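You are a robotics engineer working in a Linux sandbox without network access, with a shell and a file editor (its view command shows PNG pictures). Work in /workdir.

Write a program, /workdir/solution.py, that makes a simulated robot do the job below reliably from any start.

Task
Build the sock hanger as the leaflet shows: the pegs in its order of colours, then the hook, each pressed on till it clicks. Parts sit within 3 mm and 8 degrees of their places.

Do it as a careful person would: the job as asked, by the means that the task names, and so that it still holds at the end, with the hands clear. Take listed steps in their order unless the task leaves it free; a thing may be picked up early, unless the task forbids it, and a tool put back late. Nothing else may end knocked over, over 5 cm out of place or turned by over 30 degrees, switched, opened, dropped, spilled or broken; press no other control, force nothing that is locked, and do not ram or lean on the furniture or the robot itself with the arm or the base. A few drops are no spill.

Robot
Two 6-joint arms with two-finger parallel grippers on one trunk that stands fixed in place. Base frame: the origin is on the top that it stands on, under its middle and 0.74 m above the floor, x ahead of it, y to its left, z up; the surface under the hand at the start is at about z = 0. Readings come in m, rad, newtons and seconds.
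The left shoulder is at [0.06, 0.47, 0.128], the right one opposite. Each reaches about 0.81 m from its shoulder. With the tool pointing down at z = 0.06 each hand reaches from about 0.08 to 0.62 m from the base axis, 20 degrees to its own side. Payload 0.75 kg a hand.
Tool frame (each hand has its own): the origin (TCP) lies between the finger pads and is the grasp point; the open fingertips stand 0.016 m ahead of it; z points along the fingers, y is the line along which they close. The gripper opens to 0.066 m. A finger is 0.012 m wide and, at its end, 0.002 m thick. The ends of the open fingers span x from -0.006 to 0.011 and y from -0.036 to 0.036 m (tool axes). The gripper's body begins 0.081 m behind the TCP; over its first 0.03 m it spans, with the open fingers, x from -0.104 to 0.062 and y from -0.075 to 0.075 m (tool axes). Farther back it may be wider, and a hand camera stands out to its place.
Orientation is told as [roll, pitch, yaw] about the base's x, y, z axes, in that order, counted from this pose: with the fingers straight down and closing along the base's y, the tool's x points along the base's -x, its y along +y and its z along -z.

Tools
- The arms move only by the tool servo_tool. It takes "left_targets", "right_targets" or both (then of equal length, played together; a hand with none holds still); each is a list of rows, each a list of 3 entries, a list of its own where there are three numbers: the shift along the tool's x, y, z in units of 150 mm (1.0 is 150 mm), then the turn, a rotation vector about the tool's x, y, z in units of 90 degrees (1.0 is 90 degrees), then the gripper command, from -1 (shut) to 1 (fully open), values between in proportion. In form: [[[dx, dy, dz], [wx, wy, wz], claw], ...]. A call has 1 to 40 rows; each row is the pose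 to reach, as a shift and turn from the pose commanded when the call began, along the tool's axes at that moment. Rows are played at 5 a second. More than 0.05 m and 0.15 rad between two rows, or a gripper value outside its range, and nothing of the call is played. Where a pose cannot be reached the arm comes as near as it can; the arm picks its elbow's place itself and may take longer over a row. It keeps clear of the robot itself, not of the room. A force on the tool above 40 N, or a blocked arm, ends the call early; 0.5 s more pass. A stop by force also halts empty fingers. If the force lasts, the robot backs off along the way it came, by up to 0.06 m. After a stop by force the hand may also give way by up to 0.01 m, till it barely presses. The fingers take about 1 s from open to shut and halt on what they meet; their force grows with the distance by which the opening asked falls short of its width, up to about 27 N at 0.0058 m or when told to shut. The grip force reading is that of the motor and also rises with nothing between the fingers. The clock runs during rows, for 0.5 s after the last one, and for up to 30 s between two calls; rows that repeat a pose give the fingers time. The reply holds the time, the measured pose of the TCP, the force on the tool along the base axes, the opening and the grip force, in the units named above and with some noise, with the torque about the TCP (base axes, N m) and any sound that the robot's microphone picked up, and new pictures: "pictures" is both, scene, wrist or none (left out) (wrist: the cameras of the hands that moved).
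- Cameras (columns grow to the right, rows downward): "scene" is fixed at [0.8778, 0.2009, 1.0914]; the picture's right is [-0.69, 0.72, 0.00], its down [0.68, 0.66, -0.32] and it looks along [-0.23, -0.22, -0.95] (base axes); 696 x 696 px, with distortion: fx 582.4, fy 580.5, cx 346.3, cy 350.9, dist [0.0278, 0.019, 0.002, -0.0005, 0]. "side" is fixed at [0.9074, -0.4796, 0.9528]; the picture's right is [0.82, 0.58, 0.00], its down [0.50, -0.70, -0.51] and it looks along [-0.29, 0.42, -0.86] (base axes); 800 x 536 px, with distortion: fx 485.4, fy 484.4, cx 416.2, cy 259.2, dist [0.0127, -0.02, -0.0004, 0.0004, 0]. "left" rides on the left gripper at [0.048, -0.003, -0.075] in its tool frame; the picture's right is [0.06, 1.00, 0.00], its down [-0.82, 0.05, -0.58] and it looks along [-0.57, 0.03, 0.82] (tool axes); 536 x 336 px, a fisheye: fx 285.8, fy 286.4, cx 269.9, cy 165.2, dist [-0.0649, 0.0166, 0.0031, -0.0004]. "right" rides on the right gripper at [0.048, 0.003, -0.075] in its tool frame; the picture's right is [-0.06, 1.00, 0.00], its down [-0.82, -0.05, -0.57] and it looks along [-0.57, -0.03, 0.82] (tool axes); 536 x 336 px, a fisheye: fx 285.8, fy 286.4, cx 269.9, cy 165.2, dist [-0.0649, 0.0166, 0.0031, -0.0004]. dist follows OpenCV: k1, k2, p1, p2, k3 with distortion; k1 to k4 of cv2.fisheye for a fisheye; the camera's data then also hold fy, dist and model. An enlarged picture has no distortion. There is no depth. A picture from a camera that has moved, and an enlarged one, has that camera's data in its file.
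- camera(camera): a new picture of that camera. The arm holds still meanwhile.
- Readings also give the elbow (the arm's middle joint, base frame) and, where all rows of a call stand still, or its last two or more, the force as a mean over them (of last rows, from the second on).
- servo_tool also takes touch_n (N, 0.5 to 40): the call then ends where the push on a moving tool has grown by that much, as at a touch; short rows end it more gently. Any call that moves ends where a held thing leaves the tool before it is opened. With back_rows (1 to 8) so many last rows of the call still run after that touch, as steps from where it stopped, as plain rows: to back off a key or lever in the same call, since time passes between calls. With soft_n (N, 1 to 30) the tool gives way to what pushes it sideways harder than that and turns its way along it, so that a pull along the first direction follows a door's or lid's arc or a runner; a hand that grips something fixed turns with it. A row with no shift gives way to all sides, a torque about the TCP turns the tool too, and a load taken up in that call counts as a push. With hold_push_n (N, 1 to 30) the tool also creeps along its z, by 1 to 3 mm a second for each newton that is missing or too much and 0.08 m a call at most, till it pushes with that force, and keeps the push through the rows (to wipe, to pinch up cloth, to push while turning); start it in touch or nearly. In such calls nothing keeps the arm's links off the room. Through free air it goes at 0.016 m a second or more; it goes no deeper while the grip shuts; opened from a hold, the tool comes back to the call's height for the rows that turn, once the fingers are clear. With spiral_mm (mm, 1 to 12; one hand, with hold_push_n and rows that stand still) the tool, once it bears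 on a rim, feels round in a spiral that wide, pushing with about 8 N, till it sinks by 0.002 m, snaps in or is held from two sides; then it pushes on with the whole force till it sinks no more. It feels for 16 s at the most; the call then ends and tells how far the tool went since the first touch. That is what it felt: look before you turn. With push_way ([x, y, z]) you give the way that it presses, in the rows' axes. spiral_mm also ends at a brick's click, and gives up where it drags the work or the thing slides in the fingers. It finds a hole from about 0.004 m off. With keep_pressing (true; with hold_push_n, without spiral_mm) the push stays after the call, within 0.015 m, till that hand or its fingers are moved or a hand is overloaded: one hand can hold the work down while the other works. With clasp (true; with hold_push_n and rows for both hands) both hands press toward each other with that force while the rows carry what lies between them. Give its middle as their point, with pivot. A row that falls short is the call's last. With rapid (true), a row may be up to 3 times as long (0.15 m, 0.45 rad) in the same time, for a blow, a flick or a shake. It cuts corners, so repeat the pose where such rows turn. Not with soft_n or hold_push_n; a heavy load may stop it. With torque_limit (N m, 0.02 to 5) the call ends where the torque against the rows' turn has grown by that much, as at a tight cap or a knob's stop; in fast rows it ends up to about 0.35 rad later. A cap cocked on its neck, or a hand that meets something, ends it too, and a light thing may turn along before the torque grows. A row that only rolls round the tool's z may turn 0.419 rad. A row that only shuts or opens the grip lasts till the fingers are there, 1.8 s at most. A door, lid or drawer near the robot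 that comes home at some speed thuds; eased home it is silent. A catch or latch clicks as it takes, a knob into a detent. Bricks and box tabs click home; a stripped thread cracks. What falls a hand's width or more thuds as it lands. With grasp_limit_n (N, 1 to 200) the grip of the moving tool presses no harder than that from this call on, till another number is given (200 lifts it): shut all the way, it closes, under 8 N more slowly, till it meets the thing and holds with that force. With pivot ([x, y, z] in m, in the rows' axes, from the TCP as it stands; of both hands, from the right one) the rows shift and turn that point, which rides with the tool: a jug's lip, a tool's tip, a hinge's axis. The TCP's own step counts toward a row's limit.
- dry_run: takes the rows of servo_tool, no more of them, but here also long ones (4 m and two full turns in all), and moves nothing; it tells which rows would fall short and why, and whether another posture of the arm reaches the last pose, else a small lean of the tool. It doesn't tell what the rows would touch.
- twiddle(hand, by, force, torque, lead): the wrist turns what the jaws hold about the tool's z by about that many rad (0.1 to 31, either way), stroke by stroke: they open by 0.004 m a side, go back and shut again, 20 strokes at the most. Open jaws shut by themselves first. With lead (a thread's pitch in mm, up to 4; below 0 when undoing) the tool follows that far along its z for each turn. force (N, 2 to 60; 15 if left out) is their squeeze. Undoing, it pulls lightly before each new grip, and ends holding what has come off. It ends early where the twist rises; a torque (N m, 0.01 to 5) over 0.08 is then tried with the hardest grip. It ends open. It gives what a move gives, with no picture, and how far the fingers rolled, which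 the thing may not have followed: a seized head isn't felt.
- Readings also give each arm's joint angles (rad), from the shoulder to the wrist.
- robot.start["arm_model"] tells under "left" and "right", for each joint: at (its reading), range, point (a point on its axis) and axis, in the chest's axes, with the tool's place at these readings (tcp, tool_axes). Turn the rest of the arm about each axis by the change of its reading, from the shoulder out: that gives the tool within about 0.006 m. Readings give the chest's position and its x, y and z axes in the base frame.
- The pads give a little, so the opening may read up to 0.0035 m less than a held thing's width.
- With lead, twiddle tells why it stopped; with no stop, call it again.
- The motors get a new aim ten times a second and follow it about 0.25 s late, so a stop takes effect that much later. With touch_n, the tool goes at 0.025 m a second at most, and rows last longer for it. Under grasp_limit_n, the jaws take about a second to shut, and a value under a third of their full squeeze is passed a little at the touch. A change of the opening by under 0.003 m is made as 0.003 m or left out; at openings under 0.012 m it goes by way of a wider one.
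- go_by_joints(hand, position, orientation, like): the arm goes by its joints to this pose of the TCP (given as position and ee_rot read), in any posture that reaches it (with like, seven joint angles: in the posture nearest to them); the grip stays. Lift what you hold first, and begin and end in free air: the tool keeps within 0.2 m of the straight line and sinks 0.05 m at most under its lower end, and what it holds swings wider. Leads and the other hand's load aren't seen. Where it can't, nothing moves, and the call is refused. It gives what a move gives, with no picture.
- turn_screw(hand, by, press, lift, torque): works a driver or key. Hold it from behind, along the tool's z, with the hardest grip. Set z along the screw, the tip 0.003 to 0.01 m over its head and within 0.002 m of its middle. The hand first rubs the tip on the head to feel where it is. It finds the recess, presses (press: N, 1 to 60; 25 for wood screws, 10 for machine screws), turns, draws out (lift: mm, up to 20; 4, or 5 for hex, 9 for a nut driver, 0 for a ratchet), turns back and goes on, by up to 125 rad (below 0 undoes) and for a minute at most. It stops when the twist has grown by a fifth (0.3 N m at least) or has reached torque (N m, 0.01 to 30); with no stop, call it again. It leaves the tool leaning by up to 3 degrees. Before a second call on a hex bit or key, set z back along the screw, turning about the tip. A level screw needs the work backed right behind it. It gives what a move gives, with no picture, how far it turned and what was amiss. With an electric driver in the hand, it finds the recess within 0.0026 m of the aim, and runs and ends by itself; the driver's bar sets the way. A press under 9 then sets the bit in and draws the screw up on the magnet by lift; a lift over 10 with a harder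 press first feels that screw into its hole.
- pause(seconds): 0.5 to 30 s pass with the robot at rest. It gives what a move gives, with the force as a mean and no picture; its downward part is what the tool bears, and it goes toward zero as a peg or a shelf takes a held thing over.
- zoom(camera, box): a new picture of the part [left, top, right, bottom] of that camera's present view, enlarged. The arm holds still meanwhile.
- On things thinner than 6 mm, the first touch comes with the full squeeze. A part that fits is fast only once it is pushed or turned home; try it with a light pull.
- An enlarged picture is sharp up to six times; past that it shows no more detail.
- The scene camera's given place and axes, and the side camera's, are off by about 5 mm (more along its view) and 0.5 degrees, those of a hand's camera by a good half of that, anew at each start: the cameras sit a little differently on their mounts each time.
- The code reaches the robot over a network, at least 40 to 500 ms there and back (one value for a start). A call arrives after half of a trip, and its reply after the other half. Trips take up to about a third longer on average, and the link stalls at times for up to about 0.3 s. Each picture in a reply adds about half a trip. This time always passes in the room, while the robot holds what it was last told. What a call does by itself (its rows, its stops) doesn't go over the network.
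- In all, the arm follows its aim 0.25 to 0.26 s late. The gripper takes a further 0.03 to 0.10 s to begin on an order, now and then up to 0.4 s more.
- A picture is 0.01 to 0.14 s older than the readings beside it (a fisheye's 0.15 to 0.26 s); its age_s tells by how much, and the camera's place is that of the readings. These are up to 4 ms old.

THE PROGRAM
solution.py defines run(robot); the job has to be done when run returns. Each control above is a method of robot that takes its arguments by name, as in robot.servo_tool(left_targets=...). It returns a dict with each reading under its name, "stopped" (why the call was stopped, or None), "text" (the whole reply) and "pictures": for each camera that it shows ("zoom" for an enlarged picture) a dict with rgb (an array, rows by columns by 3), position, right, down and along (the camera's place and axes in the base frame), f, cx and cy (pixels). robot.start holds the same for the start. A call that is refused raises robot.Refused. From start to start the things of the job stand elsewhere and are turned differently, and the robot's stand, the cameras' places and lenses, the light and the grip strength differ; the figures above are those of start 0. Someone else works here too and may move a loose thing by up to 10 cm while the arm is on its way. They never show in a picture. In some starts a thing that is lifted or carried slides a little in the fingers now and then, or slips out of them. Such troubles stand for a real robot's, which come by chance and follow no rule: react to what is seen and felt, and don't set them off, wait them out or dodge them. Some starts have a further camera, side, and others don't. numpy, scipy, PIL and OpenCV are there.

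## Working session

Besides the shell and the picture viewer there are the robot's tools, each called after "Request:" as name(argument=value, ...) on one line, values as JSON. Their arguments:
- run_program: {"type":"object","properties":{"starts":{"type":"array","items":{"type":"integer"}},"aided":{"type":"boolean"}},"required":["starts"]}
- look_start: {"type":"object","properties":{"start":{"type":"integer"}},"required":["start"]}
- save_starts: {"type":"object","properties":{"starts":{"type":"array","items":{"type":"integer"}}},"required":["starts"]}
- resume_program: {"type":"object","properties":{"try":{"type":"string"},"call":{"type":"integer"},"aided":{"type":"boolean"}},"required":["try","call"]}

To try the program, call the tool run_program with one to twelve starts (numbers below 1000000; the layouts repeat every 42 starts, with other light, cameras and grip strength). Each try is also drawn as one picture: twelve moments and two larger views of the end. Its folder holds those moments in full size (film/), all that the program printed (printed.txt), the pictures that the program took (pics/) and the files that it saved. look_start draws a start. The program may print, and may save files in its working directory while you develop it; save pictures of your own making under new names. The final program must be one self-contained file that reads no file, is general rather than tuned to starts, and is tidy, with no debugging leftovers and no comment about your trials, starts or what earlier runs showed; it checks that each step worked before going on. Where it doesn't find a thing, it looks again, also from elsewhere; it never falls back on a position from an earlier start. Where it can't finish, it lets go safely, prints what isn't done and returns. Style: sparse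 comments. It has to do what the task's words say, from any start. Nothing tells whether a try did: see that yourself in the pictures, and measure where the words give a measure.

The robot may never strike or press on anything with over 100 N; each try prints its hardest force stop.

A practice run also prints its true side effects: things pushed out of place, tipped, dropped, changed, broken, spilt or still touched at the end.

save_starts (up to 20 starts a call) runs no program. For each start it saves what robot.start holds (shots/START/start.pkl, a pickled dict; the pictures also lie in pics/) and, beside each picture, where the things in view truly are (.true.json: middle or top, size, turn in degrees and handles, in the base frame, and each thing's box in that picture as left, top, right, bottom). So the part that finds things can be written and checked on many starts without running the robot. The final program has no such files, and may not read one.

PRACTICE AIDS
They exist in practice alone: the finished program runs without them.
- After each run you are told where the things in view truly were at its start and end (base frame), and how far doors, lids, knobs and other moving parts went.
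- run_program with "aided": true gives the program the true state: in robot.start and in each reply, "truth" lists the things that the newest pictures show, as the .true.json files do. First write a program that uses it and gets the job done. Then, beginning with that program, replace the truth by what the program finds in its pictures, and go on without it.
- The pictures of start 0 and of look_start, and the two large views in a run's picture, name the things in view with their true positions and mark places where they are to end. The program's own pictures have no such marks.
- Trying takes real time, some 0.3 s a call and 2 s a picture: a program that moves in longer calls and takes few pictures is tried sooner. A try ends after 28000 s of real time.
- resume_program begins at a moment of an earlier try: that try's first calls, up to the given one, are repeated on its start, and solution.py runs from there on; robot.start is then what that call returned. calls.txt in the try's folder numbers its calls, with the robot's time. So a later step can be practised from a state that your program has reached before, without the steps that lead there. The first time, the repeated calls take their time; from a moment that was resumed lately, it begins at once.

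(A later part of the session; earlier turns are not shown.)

```bash
cd /workdir && cat src/a_geom.py src/d_arm.py
```

```text
"""Builds the sock hanger: the pegs in the leaflet's order of colours, then the hook."""
import contextlib
import itertools

import cv2
import numpy as np
from scipy.optimize import linear_sum_assignment
from scipy.signal import find_peaks
from scipy.spatial import ConvexHull
from scipy.spatial.transform import Rotation

MM = 0.001
DEG = np.pi / 180
FINGERS_DOWN = np.diag([-1.0, 1.0, -1.0])
inv = np.linalg.inv
norm = np.linalg.norm


class Trouble(Exception):
    """A step did not work."""


class HemmedIn(Trouble):
    """Something beside a part kept the fingers from it."""


# ---------------------------------------------------------------- poses

def pose(position=(0, 0, 0), turn=(0, 0, 0)):
    T = np.eye(4)
    T[:3, :3] = Rotation.from_rotvec(turn).as_matrix()
    T[:3, 3] = position
    return T


def flat_pose(x, y, z, yaw):
    return pose((x, y, z), (0, 0, yaw))


def raised(T, height):
    return pose((0, 0, height)) @ T


def swung(T, angle):
    """Turned about the vertical through its own origin."""
    return flat_pose(*T[:3, 3], angle) @ pose(-T[:3, 3]) @ T


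def apply(T, points):
    return np.asarray(points) @ T[:3, :3].T + T[:3, 3]


def turn_of(T):
    return Rotation.from_matrix(T[:3, :3]).as_rotvec()


def yaw_of(T):
    return np.arctan2(T[1, 0], T[0, 0])


def apart(A, B):
    return norm(A[:2, 3] - B[:2, 3])


def wrap(angle):
    return (angle + np.pi) % (2 * np.pi) - np.pi


def between(A, B, share):
    T = A @ pose(turn=share * turn_of(inv(A) @ B))
    T[:3, 3] = A[:3, 3] + share * (B[:3, 3] - A[:3, 3])
    return T


def box_distance(points, low, high):
    outside = np.maximum(low - points, points - high)
    return (norm(np.maximum(outside, 0), axis=1) + np.minimum(outside.max(1), 0)).min()


class Chain:
    """Kinematics and bulk of one arm."""

    LINK = ((-0.024, -0.052, -0.024), (0.32, 0.052, 0.024))
    HAND = [((-0.104, -0.075, -0.12), (0.062, 0.075, -0.07)), ((-0.03, -0.04, -0.22), (0.03, 0.04, -0.03))]

    def __init__(self, start, side):
        model = start["arm_model"][side]
        chest = np.eye(4)
        chest[:3, :3] = np.array(start["chest axes"]).T
        chest[:3, 3] = start["chest position"]
        self.used = [i for i, axis in enumerate(model["axis"]) if norm(axis) > 0.5]
        self.zero = np.array(model["at"])[self.used]
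        self.limits = np.array(model["range"])[self.used] + (0.03, -0.03)
        self.points = apply(chest, model["point"])[self.used]
        self.axes = np.array(model["axis"])[self.used] @ chest[:3, :3].T
        self.axes /= norm(self.axes, axis=1, keepdims=True)
        tool_turn = Rotation.from_matrix(np.array(model["tool_axes"]).T).as_rotvec()
        self.tool = chest @ pose(model["tcp"], tool_turn)
        self.shoulder = self.points[1]
        self.upper = norm(self.points[2] - self.points[1])
        self.fore = norm(self.points[4] - self.points[2])
        self.hand = norm(self.tool[:3, 3] - self.points[4])

    def forward(self, angles):
        """The tool's pose and its Jacobian."""
        T, points, axes = np.eye(4), [], []
        for point, axis, angle in zip(self.points, self.axes, angles - self.zero):
            points.append(apply(T, point))
            axes.append(T[:3, :3] @ axis)
            step = pose(turn=axis * angle)
            step[:3, 3] = point - step[:3, :3] @ point
            T = T @ step
        T = T @ self.tool
        return T, np.hstack([np.cross(axes, T[:3, 3] - points), axes]).T

    def solve(self, goal, angles):
        for _ in range(40):
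            T, jacobian = self.forward(angles)
            error = np.r_[goal[:3, 3] - T[:3, 3], turn_of(goal @ inv(T))]
            if norm(error) < 1e-6:
                break
            step = np.linalg.solve(jacobian.T @ jacobian + 1e-5 * np.eye(6), jacobian.T @ error)
            angles = angles + step / max(1, abs(step).max() / 0.2)
        return angles

    def span(self, tool):
        """From the shoulder to the wrist."""
        return tool[:3, 3] - self.hand * tool[:3, 2] - self.shoulder

    def headings(self, tool):
        """Which way the arm points, and how far the hand is rolled from that."""
        bearing = np.arctan2(*self.span(tool)[1::-1])
        return bearing, wrap(np.arctan2(-tool[0, 1] - tool[1, 0], tool[1, 1] - tool[0, 0]) - bearing)

    def margin(self, tool, obstacle):
        """How far the arm stays from the obstacle's points and from its own limits."""
        span = self.span(tool)
        length = norm(span)
        spare = min(2 * (0.6 - length), length - 0.2, 0.1 * (2.85 - abs(self.headings(tool)[1])))
        if spare < 0:
            return spare
        side = np.array([-span[1], span[0], 0]) / norm(span[:2])
        along = (length ** 2 + self.upper ** 2 - self.fore ** 2) / (2 * length)
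        elbow = (along * span + np.sqrt(self.upper ** 2 - along ** 2) * np.cross(span, side)) / length
        bend = np.arccos(tool[:3, 2] @ (span - elbow) / self.fore)
        spare = min(spare, 0.1 * (bend - 0.2), 0.2 * (2.12 - bend))
        for link, taper in ((-elbow, 0), (span - elbow, 0.11)):
            axis = link / norm(link)
            points = (obstacle - self.shoulder - elbow) @ np.array([axis, side, np.cross(axis, side)]).T
            points[:, 1] = abs(points[:, 1]) + taper * points[:, 0].clip(0, 0.2)
            spare = min(spare, box_distance(points, *self.LINK))
        points = apply(inv(tool), obstacle)
        return min(spare, *(box_distance(points, *box) for box in self.HAND))


# ---------------------------------------------------------------- the arms

WIDE_OPEN = 0.066


class Arm:
    """An arm whose joints sag and stick, steered by its readings and its hand camera."""

    PLAY = np.array([0.005, 0.012, 0.006, 0.002, 0.001, 0.004])
    STIFFNESS = np.array([100.0, 250.0, 250.0, 80.0, 80.0, 30.0])

    def __init__(self, robot, side):
        self.robot, self.side = robot, side
        self.sign = 1 if side == "left" else -1
        self.chain = Chain(robot.start, side)
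        self.reply, self.sounds = robot.start, ""
        self.mount = inv(self.read) @ View(robot.start["pictures"][side]).T
        self.error, self.has_seen_frame = np.zeros((2, 3)), False
        self.aim, self.slack, self.bias = self.angles, np.zeros(6), np.zeros(6)
        self.opening = self.reading("gripper_width")

    def call(self, control, **arguments):
        try:
            reply = getattr(self.robot, control)(**arguments)
        except self.robot.Refused as refusal:
            raise Trouble(f"the {self.side} arm refused: {refusal}") from refusal
        self.sounds += str(reply.get("heard") or "")
        return reply

    def reading(self, name):
        return np.array(self.reply[f"{self.side}_{name}"])

    @property
    def angles(self):
        return self.reading("joint angles")[self.chain.used]

    @property
    def push(self):
        return self.reading("force")[2]

    @property
    def read(self):
        T = pose(self.reading("position"))
        T[:3, :3] = Rotation.from_euler("xyz", self.reading("ee_rot")).as_matrix() @ FINGERS_DOWN
        return T

    @property
    def T(self):
        """Where the tool is, with what the camera has shown of the readings' error."""
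        return self.erring(self.read, self.error)

    def erring(self, T, error):
        shift, turn = apply(flat_pose(0, 0, 0, self.chain.headings(T)[0]), error)
        return pose(T[:3, 3] + shift, turn) @ pose(-T[:3, 3]) @ T

    def correct(self, seen, actual):
        T, read = actual @ inv(seen) @ self.T, self.read
        error = [T[:3, 3] - read[:3, 3], turn_of(T @ inv(read))]
        self.error = apply(flat_pose(0, 0, 0, -self.chain.headings(read)[0]), error)

    def look(self):
        pictures = [self.call("camera", camera=self.side)["pictures"][self.side],
                    self.call("zoom", camera=self.side, box=[150, 10, 390, 240])["pictures"]["zoom"]]
        return [View(picture, self.T @ self.mount) for picture in pictures]

    def cover(self):
        return fingers(self.reading("gripper_width"), 60), self.T

    def calibrate(self):
        """Finds how the camera sits on the hand from the open fingers in its picture."""
        for x, y, z in ((0.45, 0.4, 0.12), (0.36, 0.45, 0.1), (0.5, 0.33, 0.1), (0.45, 0.5, 0.16)):
            shape = fingers(self.reading("gripper_width"))
            fit = Fit(shape, self.T, self.look(), darkness, (3, 3, 3, 0.3, 0.3, 0.3))
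            if fit.search(9 * MM, 0, MM).refine((3, 2, 1)).quality > 0.6:
                self.mount = inv(fit.T) @ self.T @ self.mount
                return
            self.travel(pose((x, y * self.sign, z), (0, np.pi, 0)))
        raise Trouble(f"the {self.side} camera does not show its fingers")

    def anchor(self):
        """Orders the present pose anew by its joints, so that the aim is known."""
        read = self.read
        orientation = Rotation.from_matrix(read[:3, :3] @ FINGERS_DOWN).as_euler("xyz")
        self.reply = self.call("go_by_joints", hand=self.side, position=read[:3, 3].tolist(),
                               orientation=orientation.tolist(), like=self.reading("joint angles").tolist())
        self.aim, self.bias = self.chain.solve(read, self.angles), np.zeros(6)

    def play(self, aims, rest=2):
        claw = float(np.clip(2 * self.opening / WIDE_OPEN - 1, -1, 1))
        aims = list(np.clip([*aims, *[aims[-1]] * rest], *self.chain.limits.T))
        while aims:
            batch, aims = aims[:40], aims[40:]
            origin = inv(self.chain.forward(self.aim)[0])
            steps = [origin @ self.chain.forward(aim)[0] for aim in batch]
            rows = [[(step[:3, 3] / 0.15).tolist(), (turn_of(step) / (90 * DEG)).tolist(), claw] for step in steps]
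            self.reply = self.call("servo_tool", **{f"{self.side}_targets": rows})
            self.aim = batch[-1]
            if self.reply["stopped"]:
                self.aim = self.aim_for(self.T, self.angles)
                raise Trouble(f"the {self.side} arm was stopped: {self.reply['stopped']}")
            if abs(self.aim - self.angles).max() > 0.3:
                self.anchor()
                raise Trouble(f"the {self.side} arm fell short")

    def set_fingers(self, opening):
        self.opening = opening
        self.play([self.aim])

    def ramp(self, aim, pace=10 * MM, start=None):
        start = self.aim if start is None else start
        move = inv(self.chain.forward(start)[0]) @ self.chain.forward(aim)[0]
        count = int(max(norm(move[:3, 3]) / pace, norm(turn_of(move)) / 0.1)) + 1
        return list(np.linspace(start, aim, count + 1)[1:])

    def sag(self, T):
        return np.array([0, 0.04 * norm(self.chain.span(T)[:2]), 0.009, 0, 0, 0])

    def aim_for(self, goal, near):
        read = self.erring(goal, -self.error)
        wrist = self.chain.span(read)
        read[:3, 3] -= wrist * max(0, 1 - 0.603 / norm(wrist))
        return self.chain.solve(read, near) - self.sag(read)

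    def path(self, start, goal, pace, bow=(0, 0, 0)):
        """Poses along a line that bows out by so much; the hand rolls the way that its joint allows."""
        swing = sum(self.chain.headings(goal)) - sum(self.chain.headings(start))
        unswung = swung(goal, -swing)
        turn = abs(swing) + norm(turn_of(inv(start) @ unswung))
        count = int(max((norm(goal[:3, 3] - start[:3, 3]) + norm(bow)) / pace, turn / 0.09)) + 1
        return [pose(np.multiply(bow, np.sin(np.pi * share))) @ swung(between(start, unswung, share), share * swing)
                for share in np.linspace(0, 1, count + 1)[1:]]

    def travel(self, goal, obstacle=None, pace=30 * MM):
        """Moves along the straightest line that keeps clear of the obstacle."""
        path = self.path(self.T, goal, pace)
        if obstacle is not None:
            bows = sorted(itertools.product((0, 0.04, 0.08, -0.04), (0,), (0, 0.04, 0.08)), key=norm)
            path = max((self.path(self.T, goal, pace, bow) for bow in bows),
                       key=lambda poses: round(min(0.04, *(self.chain.margin(T, obstacle) for T in poses)), 3))
        aims = [self.aim]
        for T in path:
            aims += self.ramp(self.aim_for(T, aims[-1]), 40 * MM, aims[-1])
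        self.play(aims[1:])
        for step in np.diff(aims, axis=0):
            self.slack = np.clip(self.slack + step, -self.PLAY, self.PLAY)

    def rise(self, height):
        self.travel(raised(self.T, height), pace=15 * MM)

    def park(self, obstacle=None, far=False):
        goal = pose((0.25, 0.7 * self.sign, 0.2) if far else (0.37, 0.6 * self.sign, 0.16), (0, np.pi, 0))
        if norm(goal[:3, 3] - self.T[:3, 3]) > 0.06:
            self.opening = WIDE_OPEN
            self.travel(goal, obstacle, 38 * MM)
            self.anchor()

    def nudge(self, goal):
        """A short, exact move: each joint is aimed beyond its goal by what it sags and sticks."""
        T = self.T
        pad = apply(T, PAD)
        jacobian = self.chain.forward(self.angles)[1]
        jacobian[:3] += np.cross(jacobian[3:].T, pad - T[:3, 3]).T
        tolerance = np.array([0.2 * MM, 0.2 * MM, 0.4 * MM, 0.8 * DEG, 0.8 * DEG, 0.5 * DEG])
        error = np.r_[apply(goal, PAD) - pad, turn_of(goal @ inv(T))] / tolerance
        jacobian /= tolerance[:, None]
        step = np.linalg.solve(jacobian.T @ jacobian + np.eye(6) / 0.06 ** 2, jacobian.T @ error)
        at_rest = self.angles - self.sag(T)
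        self.bias += 0.2 * (self.aim - self.slack - at_rest - self.bias)
        self.slack = self.PLAY * np.clip(step / 0.003, -1, 1)
        start = at_rest + self.bias + self.slack
        self.play(self.ramp(start + step, 6 * MM, start))

    def bear_down(self, force):
        """Adds a force straight down by aiming each joint as far beyond as it yields."""
        lever = self.chain.forward(self.angles)[1][2]
        self.play(self.ramp(self.aim - force * lever / self.STIFFNESS, 3 * MM))

    def ease(self):
        """Takes the push off the tool where it is."""
        self.play(self.ramp(self.aim_for(raised(self.T, -MM), self.aim), 5 * MM))
```

```bash
cd /workdir && cat src/e_survey.py src/f_plan.py
```

```text
# ---------------------------------------------------------------- the table, seen by a fixed camera

CELL = 2 * MM
GRID = np.stack(np.meshgrid(np.arange(0.1, 0.8, CELL), np.arange(-0.66, 0.66, CELL), 10 * MM), -1)[:, :, 0]


def cells(points):
    return (points[..., :2] - GRID[0, 0, :2]) / CELL


def stamp(size, outlines):
    mask = np.zeros(size, np.uint8)
    for outline in outlines:
        cv2.fillConvexPoly(mask, cv2.convexHull(np.int32(outline * 16)), 1, shift=4)
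    return mask


def grown(mask, radius):
    return cv2.dilate(mask, cv2.getStructuringElement(cv2.MORPH_ELLIPSE, (2 * radius + 1,) * 2))


def lying_fit(shape, guess, view, cue):
    fit = Fit(shape, guess, [view], cue, (8, 8, 0.1, 0.1, 0.1, 8), pivot=pose(shape.middle))
    return fit.search(8 * MM, 8 * DEG, MM).persist(0.62, (2, 1), axes=(1, 5, 0), sizes=(1,))


def shows_spring(view, peg):
    """The spring's ring stands out over the jaws on a peg's top face only."""
    ring, jaws = (apply(peg, np.array([[(x + k, y, 12.2) for k in (-1, 0, 1) for y in (-3, -2.3, 2.3, 3)]]) * MM)
                  for x in (29, 38))
    ring, jaws = (hue_and_saturation(sample(view.rgb, view.project(points)))[1] for points in (ring, jaws))
    return np.percentile(ring, 25) < 0.85 * jaws.mean()


class Survey:
    def __init__(self, robot, camera):
        self.robot, self.camera, self.too_high = robot, camera, 0.0
        self.view = self.close_up(np.array([(x, y, z) for x, z in ((0, 0.3), (0.75, 0)) for y in (-0.6, 0.6)]))
        self.leaflet = self.find_leaflet()
        self.too_high = self.leaflet[2, 3]
        self.leaflet, self.view.T = raised(self.leaflet, -self.too_high), raised(self.view.T, -self.too_high)
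        self.pixels = self.view.project(GRID)
        self.bare = self.ground(norm(GRID - (0.48, 0, 0), axis=2) < 0.2)
        face = leaflet_face(np.linspace(-1, 1, 22), np.linspace(0, 1, 16))
        self.obstacle = apply(self.leaflet, face.reshape(-1, 3))
        printed = grown(stamp(self.view.rgb.shape[:2], [self.view.project(self.obstacle)]), 2)
        self.table = stamp(self.bare.shape, [cv2.findNonZero(self.bare)]) > sample(printed, self.pixels)

    def close_up(self, points):
        whole = View(self.robot.start["pictures"][self.camera])
        pixels = whole.project(points)
        middle = np.clip((pixels.min(0) + pixels.max(0)) / 2, 0, whole.size)
        half = np.maximum(np.ptp(pixels, axis=0) / 2 + 14, 48)
        box = np.clip([middle - half, middle + half], 0, whole.size).astype(int)
        view = View(self.robot.zoom(camera=self.camera, box=box.ravel().tolist())["pictures"]["zoom"])
        view.T = raised(view.T, -self.too_high)
        return view

    def ground(self, within):
        """The stretch of surface that looks like most of what lies within the mask."""
        red, green, blue = cv2.split(np.log(blur(sample(self.view.rgb, self.pixels), 1) + 8))
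        tint = np.dstack([(green - (red + blue) / 2) / 0.05, (red - blue) / 0.16, green / 0.9])
        shown = self.view.shows(self.pixels)
        usual = np.median(tint[shown & within], 0)
        alike = np.uint8(shown & (norm(tint - usual, axis=2) < 1.1))
        labels = cv2.connectedComponents(cv2.medianBlur(alike, 5))[1]
        return np.uint8(labels == 1 + np.bincount(labels[within], minlength=2)[1:].argmax())

    def room(self, thing, on_table=True):
        """How far each cell of the table, or of what the thing lies on, is from any other thing."""
        own = grown(stamp(self.bare.shape, [cells(thing)]), 4)
        free = own | (self.bare if on_table else self.ground(grown(own, 2) > own))
        return cv2.distanceTransform(cv2.medianBlur(free, 7), cv2.DIST_L2, 5) * CELL

    def matches(self, shape, image, count):
        """The poses at which the shape, seen from above, stands out most in the image."""
        plan = sample(image, self.pixels)
        corners = [solid.corners - shape.middle for solid in shape.solids]
        radius = int(norm(np.vstack(corners)[:, :2], axis=1).max() / CELL) + 6
        yaws = np.linspace(-np.pi, np.pi, int(1.3 * radius), endpoint=False)
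        scores = []
        for yaw in yaws:
            outlines = [apply(flat_pose(0, 0, 0, yaw), points)[:, :2] / CELL + radius for points in corners]
            inside = stamp((2 * radius + 1,) * 2, outlines)
            around = grown(inside, 4) - grown(inside, 1)
            scores.append(cv2.filter2D(plan, -1, np.float32(inside / inside.sum() - around / around.sum())))
        best, found = np.max(scores, 0) * self.table, []
        for _ in range(count):
            cell = np.unravel_index(best.argmax(), best.shape)
            middle = flat_pose(*GRID[cell][:2], 0, yaws[np.argmax([score[cell] for score in scores])])
            found.append(middle @ pose(-shape.middle))
            best *= 1 - grown(stamp(best.shape, [cells(apply(middle, 1.4 * np.vstack(corners)))]), 1)
        return found

    def confirm(self, name, shape, cue, guesses):
        """The shape's pose at the first guess where it fits a close-up."""
        for guess in guesses:
            fit = lying_fit(shape, guess, self.close_up(apply(guess, shape.corners)), cue)
            if fit.quality > 0.38:
                return fit.T
        raise Trouble(f"the {self.camera} camera does not show the {name}")

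    def find_leaflet(self):
        shape, spread = leaflet_shape(), (99, 99, 8, 0.3, 0.3, 30)
        rough = Fit(shape, pose((0.2, 0, 0)), [self.view], whiteness, spread).search(0.18, 30 * DEG, 15 * MM)
        page = self.close_up(apply(rough.refine((25, 15)).T, shape.corners))
        fit = Fit(shape, rough.T, [page], whiteness, spread).refine((12, 6, 3))
        if fit.quality < 0.3:
            raise Trouble(f"the {self.camera} camera does not show the leaflet")
        return fit.T

    def read_order(self):
        """The pegs' colours from left to right in the leaflet's view from above."""
        panel = apply(self.leaflet, leaflet_face(np.linspace(0.24, 0.99, 320), np.linspace(0.02, 0.25, 140)))
        page = self.close_up(panel.reshape(-1, 3))
        rgb = sample(page.rgb, page.project(panel))
        rgb *= 220 / np.percentile(rgb, 70, (0, 1))
        vivid = np.maximum(hue_and_saturation(rgb)[1] - 0.2, 0)
        profile = blur(vivid, 3).sum(0)
        columns = find_peaks(profile, distance=20, prominence=0.1 * profile.max())[0][-len(HUES):]
        if len(columns) < len(HUES):
            raise Trouble(f"the {self.camera} camera does not show the order of colours")
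        colours = blur(rgb * vivid[..., None], 3).sum(0)[columns] / profile[columns, None]
        hues = hue_and_saturation(colours[:, None])[0]
        return [list(HUES)[k] for k in linear_sum_assignment(wrap((hues - list(HUES.values())) * DEG) ** 2)[1]]

    def find_frame(self, shape):
        return self.confirm("frame", shape, whiteness, self.matches(shape, whiteness(self.view), 2))

    def find_part(self, part):
        """The part as it lies, and its pose."""
        guesses = self.matches(part.shape, part.cue(self.view), 5)
        if part.is_hook:
            return part, self.confirm(part.name, part.shape, part.cue, guesses)
        jaws = np.array([(x, y, 11) for x in range(22, 33) for y in (-5, 5)]) * MM
        colours = sample(self.view.rgb, self.view.project(np.array([apply(T, jaws) for T in guesses])))
        hues, saturations = hue_and_saturation([np.median(colours, 1)])
        off = abs(wrap((hues[0] - HUES[part.label]) * DEG)) + (saturations[0] < 0.2)
        lies = [Part(part.label, roll) for roll in (0, 1, -1)]
        for guess in (guesses[k] for k in np.argsort(off + np.arange(5) * 3 * DEG) if off[k] < 14 * DEG):
            view = self.close_up(apply(guess, part.shape.corners))
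            fits = [(lie, lying_fit(lie.shape, T, view, part.cue))
                    for lie in lies for T in (guess, guess @ flat_pose(*2 * part.shape.middle, np.pi))]
            lie, fit = max(fits, key=lambda pair: pair[1].quality * (0.7 if pair[0].roll else 1))
            if fit.quality > 0.38:
                return lie if lie.roll or shows_spring(view, fit.T) else Part(part.label, 2), fit.T
        raise Trouble(f"the {self.camera} camera does not show the {part.name}")

    def check_seat(self, part, seat):
        off = inv(seat) @ self.confirm(f"{part.name} on its stud", part.shape, part.cue, [seat])
        if norm(off[:2, 3]) > 3 * MM or abs(yaw_of(off)) > 8 * DEG:
            raise Trouble(f"the {part.name} is out of place")


# ---------------------------------------------------------------- planning

AMPLE = 25 * MM
MOUNT_LEANS = np.arange(-5, 36, 5) * DEG
CARRY_LEANS = np.arange(-30, 31, 10) * DEG


def held_out(arm, peg, grip):
    """The tool's pose that turns a rolled peg's top toward the other hand, in the air between the arms."""
    meeting = pose((0.44, 0, 0.16), (-arm.sign * abs(peg.roll) * 45 * DEG, 0, 0))
    return meeting @ flat_pose(0, 0, 0, 0 if grip[1, 1] > 0 else np.pi) @ grip


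class Planner:
    """Chooses arms, grips and places that keep the arms within reach and off the leaflet."""

    def __init__(self, arms, survey, setbacks):
        self.arms, self.survey = arms, survey
        self.favoured_lean = (10, 0, 20)[setbacks % 3] * DEG

    def margin(self, arm, *tools):
        return min([AMPLE, *(arm.chain.margin(tool, self.survey.obstacle) for tool in tools)])

    def grips(self, part, leans, *places, facings=(0,)):
        """(score, arm, grip) for each way of holding the part at all these places, the best first."""
        ways = []
        for arm, lean, facing in itertools.product(self.arms, leans, facings):
            grip = part.grip(lean, facing)
            awkward = 2 * MM * abs(lean - self.favoured_lean) + 2 * MM * facing
            ways.append((self.margin(arm, *(place @ grip for place in places)) - awkward, arm, grip))
        return sorted(ways, key=lambda way: -way[0])

    @staticmethod
    def space(room, points):
        return sample(room, cells(points)[None]).min()

    def frame_place(self, shape, frame, home, part, place, seat):
        """Where the frame had best lie while this part is put on."""
        room = self.survey.room(apply(frame, shape.corners))
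        best = (-np.inf, frame)
        steps = np.r_[-0.04:0.041:0.01, -0.12, -0.09, -0.06, 0.06, 0.09, 0.12].round(3)
        for shift in sorted(itertools.product(steps, steps, (0,)), key=norm):
            there = pose(shift) @ frame
            cost = 4 * MM * any(shift) + 0.04 * norm(shift) + 0.4 * max(0, norm(there[:2, 3] - home[:2, 3]) - 0.038)
            if AMPLE - cost < best[0] or any(shift) and self.space(room, apply(there, shape.points[::8])) < 6 * MM:
                continue
            score = max(self.grips(part, MOUNT_LEANS, there @ seat, place)[0][0],
                        self.grips(part, MOUNT_LEANS, there @ seat)[0][0] - 5 * MM) - cost
            best = max(best, (score, there), key=lambda option: option[0])
        return best[1]

    def bare_spots(self, part, place):
        """(space, pose) for the ways of laying the part between the arms, the roomiest first."""
        room = self.survey.room(apply(place, part.shape.corners))
        spots = []
        for x, y in itertools.product(np.arange(0.28, 0.63, 0.0125), np.arange(-0.2, 0.21, 0.02)):
            for_fingers = self.space(room, np.array([(x, y)])) - 15 * MM
            for yaw in np.arange(-180, 180, 20) * DEG if for_fingers > 0 else []:
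                spot = flat_pose(x, y, 0, yaw)
                space = min(for_fingers, self.space(room, apply(spot, part.shape.corners)), 35 * MM)
                spots.append((space - 2 * MM * abs(yaw), spot))
        return sorted(spots, key=lambda option: -option[0])

    def best_grip(self, ways, spot, floor, ceiling):
        best = (floor, None, None)
        for score, arm, grip in ways:
            if min(score, ceiling) > best[0]:
                score = min(score, ceiling, self.margin(arm, spot @ grip))
                best = max(best, (score, arm, grip), key=lambda way: way[0])
        return best

    def relay(self, part, place, givers, takers, floor=0):
        """The arm, grip and spot for laying the part where one of the takers can have it."""
        plan = None
        for space, spot in self.bare_spots(part, place):
            ceiling = self.best_grip(takers, spot, floor, space)[0]
            floor, arm, grip = self.best_grip(givers, spot, floor, ceiling)
            plan = (arm, grip, spot) if arm else plan
        return plan

    def offers(self, peg):
        """(score, arm, grip) for each way of holding a rolled peg out to the other hand, the best first."""
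        ways = [(score - AMPLE + self.margin(arm, held_out(arm, peg, grip)), arm, grip)
                for score, arm, grip in self.grips(peg, CARRY_LEANS, facings=(0, np.pi))
                if grip[0, 2] > -0.2 and (peg.roll == 2 or peg.roll * arm.sign * grip[1, 1] > 0)]
        return sorted(ways, key=lambda way: -way[0])

    def errand(self, part, place, seat, enough):
        """The arm and grip for the part, and the spot to lay it on first if it is of no use where it lies."""
        takers = self.offers(part) if part.roll else self.grips(part, MOUNT_LEANS, seat)
        score, arm, grip = self.best_grip(takers, place, 0, AMPLE)
        plan = (arm, grip, None) if arm else None
        if plan is None or score < min(takers[0][0] - 5 * MM, enough):
            givers = self.grips(part, CARRY_LEANS, place, facings=(0, np.pi))
            plan = self.relay(part, place, givers, takers, score + 4 * MM if plan else 0) or plan
        if plan is None:
            raise Trouble(f"the {part.name} or its stud is out of reach")
        return plan

    def take_over(self, peg, place, seat, giver, grip):
        """The other arm, its grip on the jaws of the peg held out to it, and the spot to lay it on."""
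        arm = next(arm for arm in self.arms if arm is not giver)
        grip = pose((30 * MM, 0, 0)) @ (peg.grip(-10 * DEG) if grip[1, 1] > 0 else peg.grip(10 * DEG, np.pi))
        plan = self.relay(peg, place, [(AMPLE, arm, grip)], self.grips(peg, MOUNT_LEANS, seat))
        if plan is None:
            raise Trouble(f"there is no room to lay the {peg.name} down")
        return plan

    def way_out(self, part, place):
        """The arm, a grip by the top edge, and the shift that brings the part away from what is beside it."""
        room = self.survey.room(apply(place, part.shape.corners), on_table=False)
        shifts = [25 * MM * np.array([np.cos(a), np.sin(a), 0]) for a in np.arange(0, 360, 20) * DEG]
        shift = max(shifts, key=lambda shift: self.space(room, apply(place, part.shape.corners) + shift)
                    + self.space(room, place[None, :3, 3] + shift))
        score, arm, grip = self.grips(part, CARRY_LEANS, place, pose(shift) @ place, facings=(0, np.pi))[0]
        if score < 0:
            raise Trouble(f"the {part.name} is out of reach")
        return arm, raised(grip, 6 * MM), shift

    def handle(self, parts, frame, there):
        """The mounted peg by which the frame is slid, with the arm and grip."""
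        ways = [(score - MM * abs(k - 3), k, arm, grip) for k, part in enumerate(parts)
                for score, arm, grip in self.grips(part, MOUNT_LEANS, frame @ SEATS[k], there @ SEATS[k])[:1]]
        score, *way = max(ways, key=lambda way: way[0])
        if score < 0:
            raise Trouble("the frame is out of reach")
        return way
```

```bash
cd /workdir && cat src/g_job.py
```

```text
# ---------------------------------------------------------------- handling

HOVER = 65 * MM


class Errand:
    """One arm's dealings with one part, from reaching for it until the hand is clear again."""

    def __init__(self, arm, part, survey, frame_shape, frame):
        self.arm, self.part, self.obstacle = arm, part, survey.obstacle
        self.frame_shape, self.frame = frame_shape, frame
        self.place = self.grip = self.held = self.error_at_pick_up = None

    def __enter__(self):
        return self

    def __exit__(self, trouble, *_):
        """Puts back what is still carried, and leaves."""
        arm = self.arm
        if self.error_at_pick_up is not None and self.gripping():
            with contextlib.suppress(Trouble):
                arm.rise(max(0, HOVER - self.part_pose[2, 3]))
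                arm.error = self.error_at_pick_up
                self.bring(self.place)
                self.lower(self.place)
        if trouble:
            arm.error, arm.has_seen_frame = np.zeros((2, 3)), False
        if self.place is not None:
            self.leave()

    def leave(self):
        """Lets go and takes the hand out of the way."""
        arm, self.place = self.arm, None
        arm.set_fingers(max(arm.opening, self.part.width + 13 * MM))
        arm.travel(arm.T @ pose((0, 0, -20 * MM)), pace=10 * MM)
        arm.rise(50 * MM)
        arm.park(self.obstacle)

    @property
    def part_pose(self):
        return self.arm.T @ self.held

    def gripping(self):
        return self.arm.opening == 0 and self.arm.reading("gripper_width") > 8 * MM

    def droop(self):
        return abs(turn_of(self.grip @ self.held)[1])

    def can_level(self, place):
        """Whether the hand has room to make up for how the part has turned in the fingers."""
        tool = place @ inv(self.held)
        return self.droop() < 8 * DEG or tool[2, 2] < -0.72 and self.arm.chain.margin(tool, self.obstacle) > 3 * MM

    def tool_over(self, place, height):
        return raised(place @ (inv(self.held) if self.can_level(place) else self.grip), height)

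    def sight_loose(self, afresh=False):
        arm, part = self.arm, self.part
        fit = Fit(part.shape, self.place, arm.look(), part.cue, (12, 12, 8, 4, 4, 4), [arm.cover()])
        if afresh:
            fit.search(30 * MM, 10 * DEG, 1.2 * MM if part.is_hook else 2.5 * MM)
        if fit.persist(0.62).quality < 0.4:
            raise Trouble(f"the {part.name} is not where it was seen")
        if arm.has_seen_frame or self.place[2, 3] > HOVER:
            self.place = fit.T
        else:
            arm.correct(fit.T, self.place)

    def sight_held(self, views):
        arm, part = self.arm, self.part
        if not self.gripping():
            raise Trouble(f"the {part.name} has left the fingers")
        pads = pose((0, 0, 7 * MM), (90 * DEG, 0, 0))
        kept, slid = (Fit(part.shape, self.part_pose, views, part.cue, (4, 4, 2, 3, 3, pitch), [arm.cover()], pads)
                      for pitch in (6, 15))
        slid.search(9 * MM, 30 * DEG, 1.5 * MM)
        fit = slid if slid.refine((3, 1.5, 1)).quality > kept.refine((1.5, 1)).quality + 0.12 else kept
        if fit.quality < 0.42:
            raise Trouble(f"the {part.name} sits badly in the fingers")
        self.held = inv(arm.T) @ fit.T

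    def frame_fit(self, views, guess):
        covers = [self.arm.cover(), (self.part.shape, self.part_pose)]
        pivot = pose((inv(guess) @ self.part_pose)[:3, 3] * (1, 1, 0))
        return Fit(self.frame_shape, guess, views, whiteness, (12, 12, 6, 3, 3, 4), covers, pivot)

    def sight_frame(self, afresh=False):
        """Sees the held part and the frame in one picture. No other stud may fit better than the one expected."""
        views = self.arm.look()
        self.sight_held(views)
        fit = self.frame_fit(views, self.frame)
        if afresh:
            fit.search(24 * MM, 7.5 * DEG, 3 * MM).refine((7, 4))
        fit.persist(0.55, (4, 2, 1))
        rivals = (self.frame_fit(views, fit.T @ pose((0, studs * 50 * MM, 0))).refine((1,))
                  for studs in (-2, -1, 1, 2) if afresh)
        if fit.quality < 0.42 or any(rival.evidence > 1.1 * fit.evidence + 10 for rival in rivals):
            raise Trouble("the frame is not where it was seen")
        self.arm.correct(fit.T, self.frame)
        self.arm.has_seen_frame = True

    def take(self, place, grip, leeway=15 * MM):
        arm, self.place, self.grip = self.arm, place, grip
        arm.travel(place @ grip @ pose((0, 0, -0.06)), self.obstacle)
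        self.sight_loose(afresh=True)
        arm.opening = self.part.width + leeway
        before = np.inf
        for tries in itertools.count():
            x, y, z = apply(inv(self.place) @ arm.T, PAD) - apply(grip, PAD)
            if abs(x) < 2.5 * MM and abs(y) < 2.5 * MM and -1.3 * MM < z < (3 if arm.push > 7 else 1.5) * MM:
                break
            if tries == 12 or arm.push > 7 and z > 3 * MM and abs(z - before) < 0.7 * MM:
                raise HemmedIn(f"the fingers did not get round the {self.part.name}")
            height = 22 if z > 35 * MM or abs(y) > 4 * MM or arm.push > 12 else 5 if z > 10 * MM else 0
            arm.nudge(self.place @ raised(grip, height * MM))
            self.sight_loose()
            before = z
        self.held = pose((0, y * grip[1, 1], 0)) @ inv(arm.T) @ self.place
        arm.set_fingers(0)
        if abs(arm.reading("gripper_width") - self.part.width + MM) > 3 * MM:
            raise HemmedIn(f"the fingers did not shut on the {self.part.name}")

    def pick_up(self, place, grip):
        self.take(place, grip)
        self.error_at_pick_up = self.arm.error
        self.arm.rise(HOVER)
        self.sight_held(self.arm.look())
        if self.droop() > 13 * DEG or (self.grip @ self.held)[2, 3] < -4.5 * MM:
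            raise Trouble(f"the {self.part.name} slid in the fingers")

    def straighten(self):
        self.arm.travel(pose((0.43, 0.17 * self.arm.sign, 0.14), (0, np.pi, 0)), self.obstacle, 25 * MM)

    def hold_out(self):
        self.straighten()
        self.arm.travel(held_out(self.arm, self.part, self.grip), self.obstacle)
        self.sight_held(self.arm.look())

    def take_over(self, giver, grip, spot):
        self.take(giver.part_pose @ giver.part.rolled, grip)
        self.place, self.error_at_pick_up = spot, self.arm.error
        giver.leave()
        self.sight_held(self.arm.look())

    def bring(self, place):
        if abs(self.arm.T[2, 1]) > 0.5:
            self.straighten()
        self.arm.travel(self.tool_over(place, HOVER), self.obstacle, 25 * MM)

    def lower(self, spot):
        for height in np.r_[25, 10:-16:-4] * MM:
            before = self.part_pose[2, 3]
            self.arm.nudge(self.tool_over(spot, height))
            if self.arm.push > 3.5 and self.part_pose[2, 3] > max(spot[2, 3] + height + 2 * MM, before - 3 * MM):
                break
        self.error_at_pick_up = None
        self.arm.ease()

    def lay(self, spot):
        arm = self.arm
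        self.bring(spot)
        with contextlib.suppress(Trouble):
            self.sight_frame(afresh=True)
        if not self.gripping():
            raise Trouble(f"the {self.part.name} has left the fingers")
        if not arm.has_seen_frame and norm(arm.error[0]) > 24 * MM:
            raise Trouble(f"the {self.part.name} was not where it was seen")
        self.lower(spot)

    def slide(self, shift):
        place = pose(shift) @ self.place
        self.arm.travel(raised(place, 3 * MM) @ inv(self.held), pace=6 * MM)
        for height in (2 * MM, -MM):
            self.arm.nudge(raised(place, height) @ inv(self.held))

    def thread(self, seat):
        """Brings the socket over its stud and lowers it until the stud is inside."""
        self.bring(seat)
        self.sight_frame(afresh=True)
        for _ in range(30):
            x, y, z = (inv(seat) @ self.part_pose)[:3, 3]
            off = max(abs(x), abs(y))
            if z < STUD_HEIGHT - 3 * MM and off < 2 * MM:
                self.error_at_pick_up = None
                return
            if not self.can_level(seat):
                raise Trouble(f"the {self.part.name} slid in the fingers")
            if off > 3 * MM or z > 30 * MM or self.arm.push > 14:
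                height = STUD_HEIGHT + 9 * MM
            elif off > 1.5 * MM or z > STUD_HEIGHT + 6 * MM:
                height = STUD_HEIGHT + 3 * MM
            else:
                height = z - 7 * MM
            self.arm.nudge(self.tool_over(seat, height))
            self.sight_frame()
        raise Trouble(f"the {self.part.name} did not go over its stud")

    def press(self):
        """Presses harder and harder until the part clicks."""
        arm = self.arm
        for _ in range(14):
            force = norm(arm.reading("force"))
            if "snap" in arm.sounds or force > 34:
                break
            arm.bear_down(5 if force < 22 else 2.5)
        arm.ease()
        if "snap" not in arm.sounds:
            raise Trouble(f"the {self.part.name} did not click")


# ---------------------------------------------------------------- the job

class Job:
    def __init__(self, robot):
        self.robot = robot
        self.arms = [Arm(robot, side) for side in ("right", "left")]
        self.cameras = [camera for camera in ("scene", "side") if camera in robot.start["pictures"]]
        self.mounted, self.setbacks, self.passed_on = [], [], False
        self.survey = self.planner = self.shape = self.frame = self.home = None

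    def look(self, find):
        """Surveys the table with each fixed camera in turn, then again with the arms farther aside."""
        self.shape = Shape(frame_solids(min(len(self.mounted), len(HUES))))
        for far, camera in itertools.product((False, True), self.cameras):
            try:
                for arm in self.arms:
                    arm.park(far=far)
                self.survey = Survey(self.robot, camera)
                expected, self.frame = self.frame, self.survey.find_frame(self.shape)
                if expected is None or apart(self.frame, expected) > 25 * MM:
                    self.home = self.frame
                self.planner = Planner(self.arms, self.survey, len(self.setbacks))
                return find(self.survey)
            except Trouble as trouble:
                last = trouble
        raise last

    def errand(self, arm, part):
        return Errand(arm, part, self.survey, self.shape, self.frame)

    def slide_frame(self, there):
        k, arm, grip = self.planner.handle(self.mounted[:len(HUES)], self.frame, there)
        with self.errand(arm, self.mounted[k]) as errand:
            errand.take(self.frame @ SEATS[k], grip)
            errand.slide(there[:3, 3] - self.frame[:3, 3])
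            self.frame = there

    def free(self, part, place):
        arm, grip, shift = self.planner.way_out(part, place)
        with self.errand(arm, part) as errand:
            errand.take(place, grip, leeway=9 * MM)
            errand.slide(shift)

    def set_upright(self, giver, seat):
        giver.hold_out()
        peg = Part(giver.part.label)
        arm, grip, spot = self.planner.take_over(peg, giver.place, self.frame @ seat, giver.arm, giver.grip)
        with self.errand(arm, peg) as errand:
            errand.take_over(giver, grip, spot)
            errand.lay(spot)

    def advance(self, due, seat, hemmed_in):
        """Looks afresh and does what is next: makes room, passes the part on or rights it, or presses it on."""
        part, place = self.look(lambda survey: survey.find_part(due))
        off = inv(self.frame @ seat) @ place
        on_stud = norm(off[:2, 3]) < 5 * MM and abs(yaw_of(off)) < 8 * DEG
        if hemmed_in and not on_stud:
            return self.free(part, place)
        if self.mounted and not on_stud and not part.roll:
            there = self.planner.frame_place(self.shape, self.frame, self.home, part, place, seat)
            if apart(there, self.frame) > MM:
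                return self.slide_frame(there)
        arm, grip, spot = self.planner.errand(part, place, self.frame @ seat, (4 if self.passed_on else 15) * MM)
        with self.errand(arm, part) as errand:
            if spot is not None:
                errand.pick_up(place, grip)
                errand.lay(spot)
                self.passed_on = True
            elif part.roll:
                errand.pick_up(place, grip)
                self.set_upright(errand, seat)
            elif on_stud:
                errand.take(raised(self.frame @ seat, 4 * MM), grip)
                errand.press()
            else:
                errand.pick_up(place, grip)
                errand.thread(self.frame @ seat)
                errand.press()

    def mount(self, part, seat):
        self.setbacks, self.passed_on, hemmed_in = [], False, False
        for arm in self.arms:
            arm.sounds = ""
        for _ in range(20):
            try:
                self.advance(part, seat, hemmed_in)
                hemmed_in = False
            except Trouble as trouble:
                hemmed_in = isinstance(trouble, HemmedIn) and not hemmed_in
                print(f"Setback: {trouble}.")
                self.setbacks.append(str(trouble))
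                if self.setbacks.count(str(trouble)) > 4:
                    raise
            if any("snap" in arm.sounds for arm in self.arms):
                self.look(lambda survey: survey.check_seat(part, self.frame @ seat))
                self.mounted.append(part)
                return
        raise Trouble(f"the {part.name} would not go on")

    def check(self, survey):
        for part, seat in zip(self.mounted, SEATS):
            survey.check_seat(part, self.frame @ seat)

    def build(self):
        for arm in self.arms:
            arm.anchor()
            arm.park()
            arm.calibrate()
        order = [*self.look(Survey.read_order), "hook"]
        for name, seat in zip(order, SEATS):
            self.mount(Part(name), seat)
        if apart(self.frame, self.home) > 42 * MM:
            with contextlib.suppress(Trouble):
                self.slide_frame(pose(0.6 * (self.home - self.frame)[:3, 3]) @ self.frame)
        self.look(self.check)


def run(robot):
    job = Job(robot)
    try:
        job.build()
        print("The sock hanger is built.")
    except Trouble as trouble:
        done = [part.label for part in job.mounted]
        missing = [label for label in [*HUES, "hook"] if label not in done]
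        print(f"Not done: {trouble}. Still to go on: {', '.join(missing) or 'nothing'}.")
```

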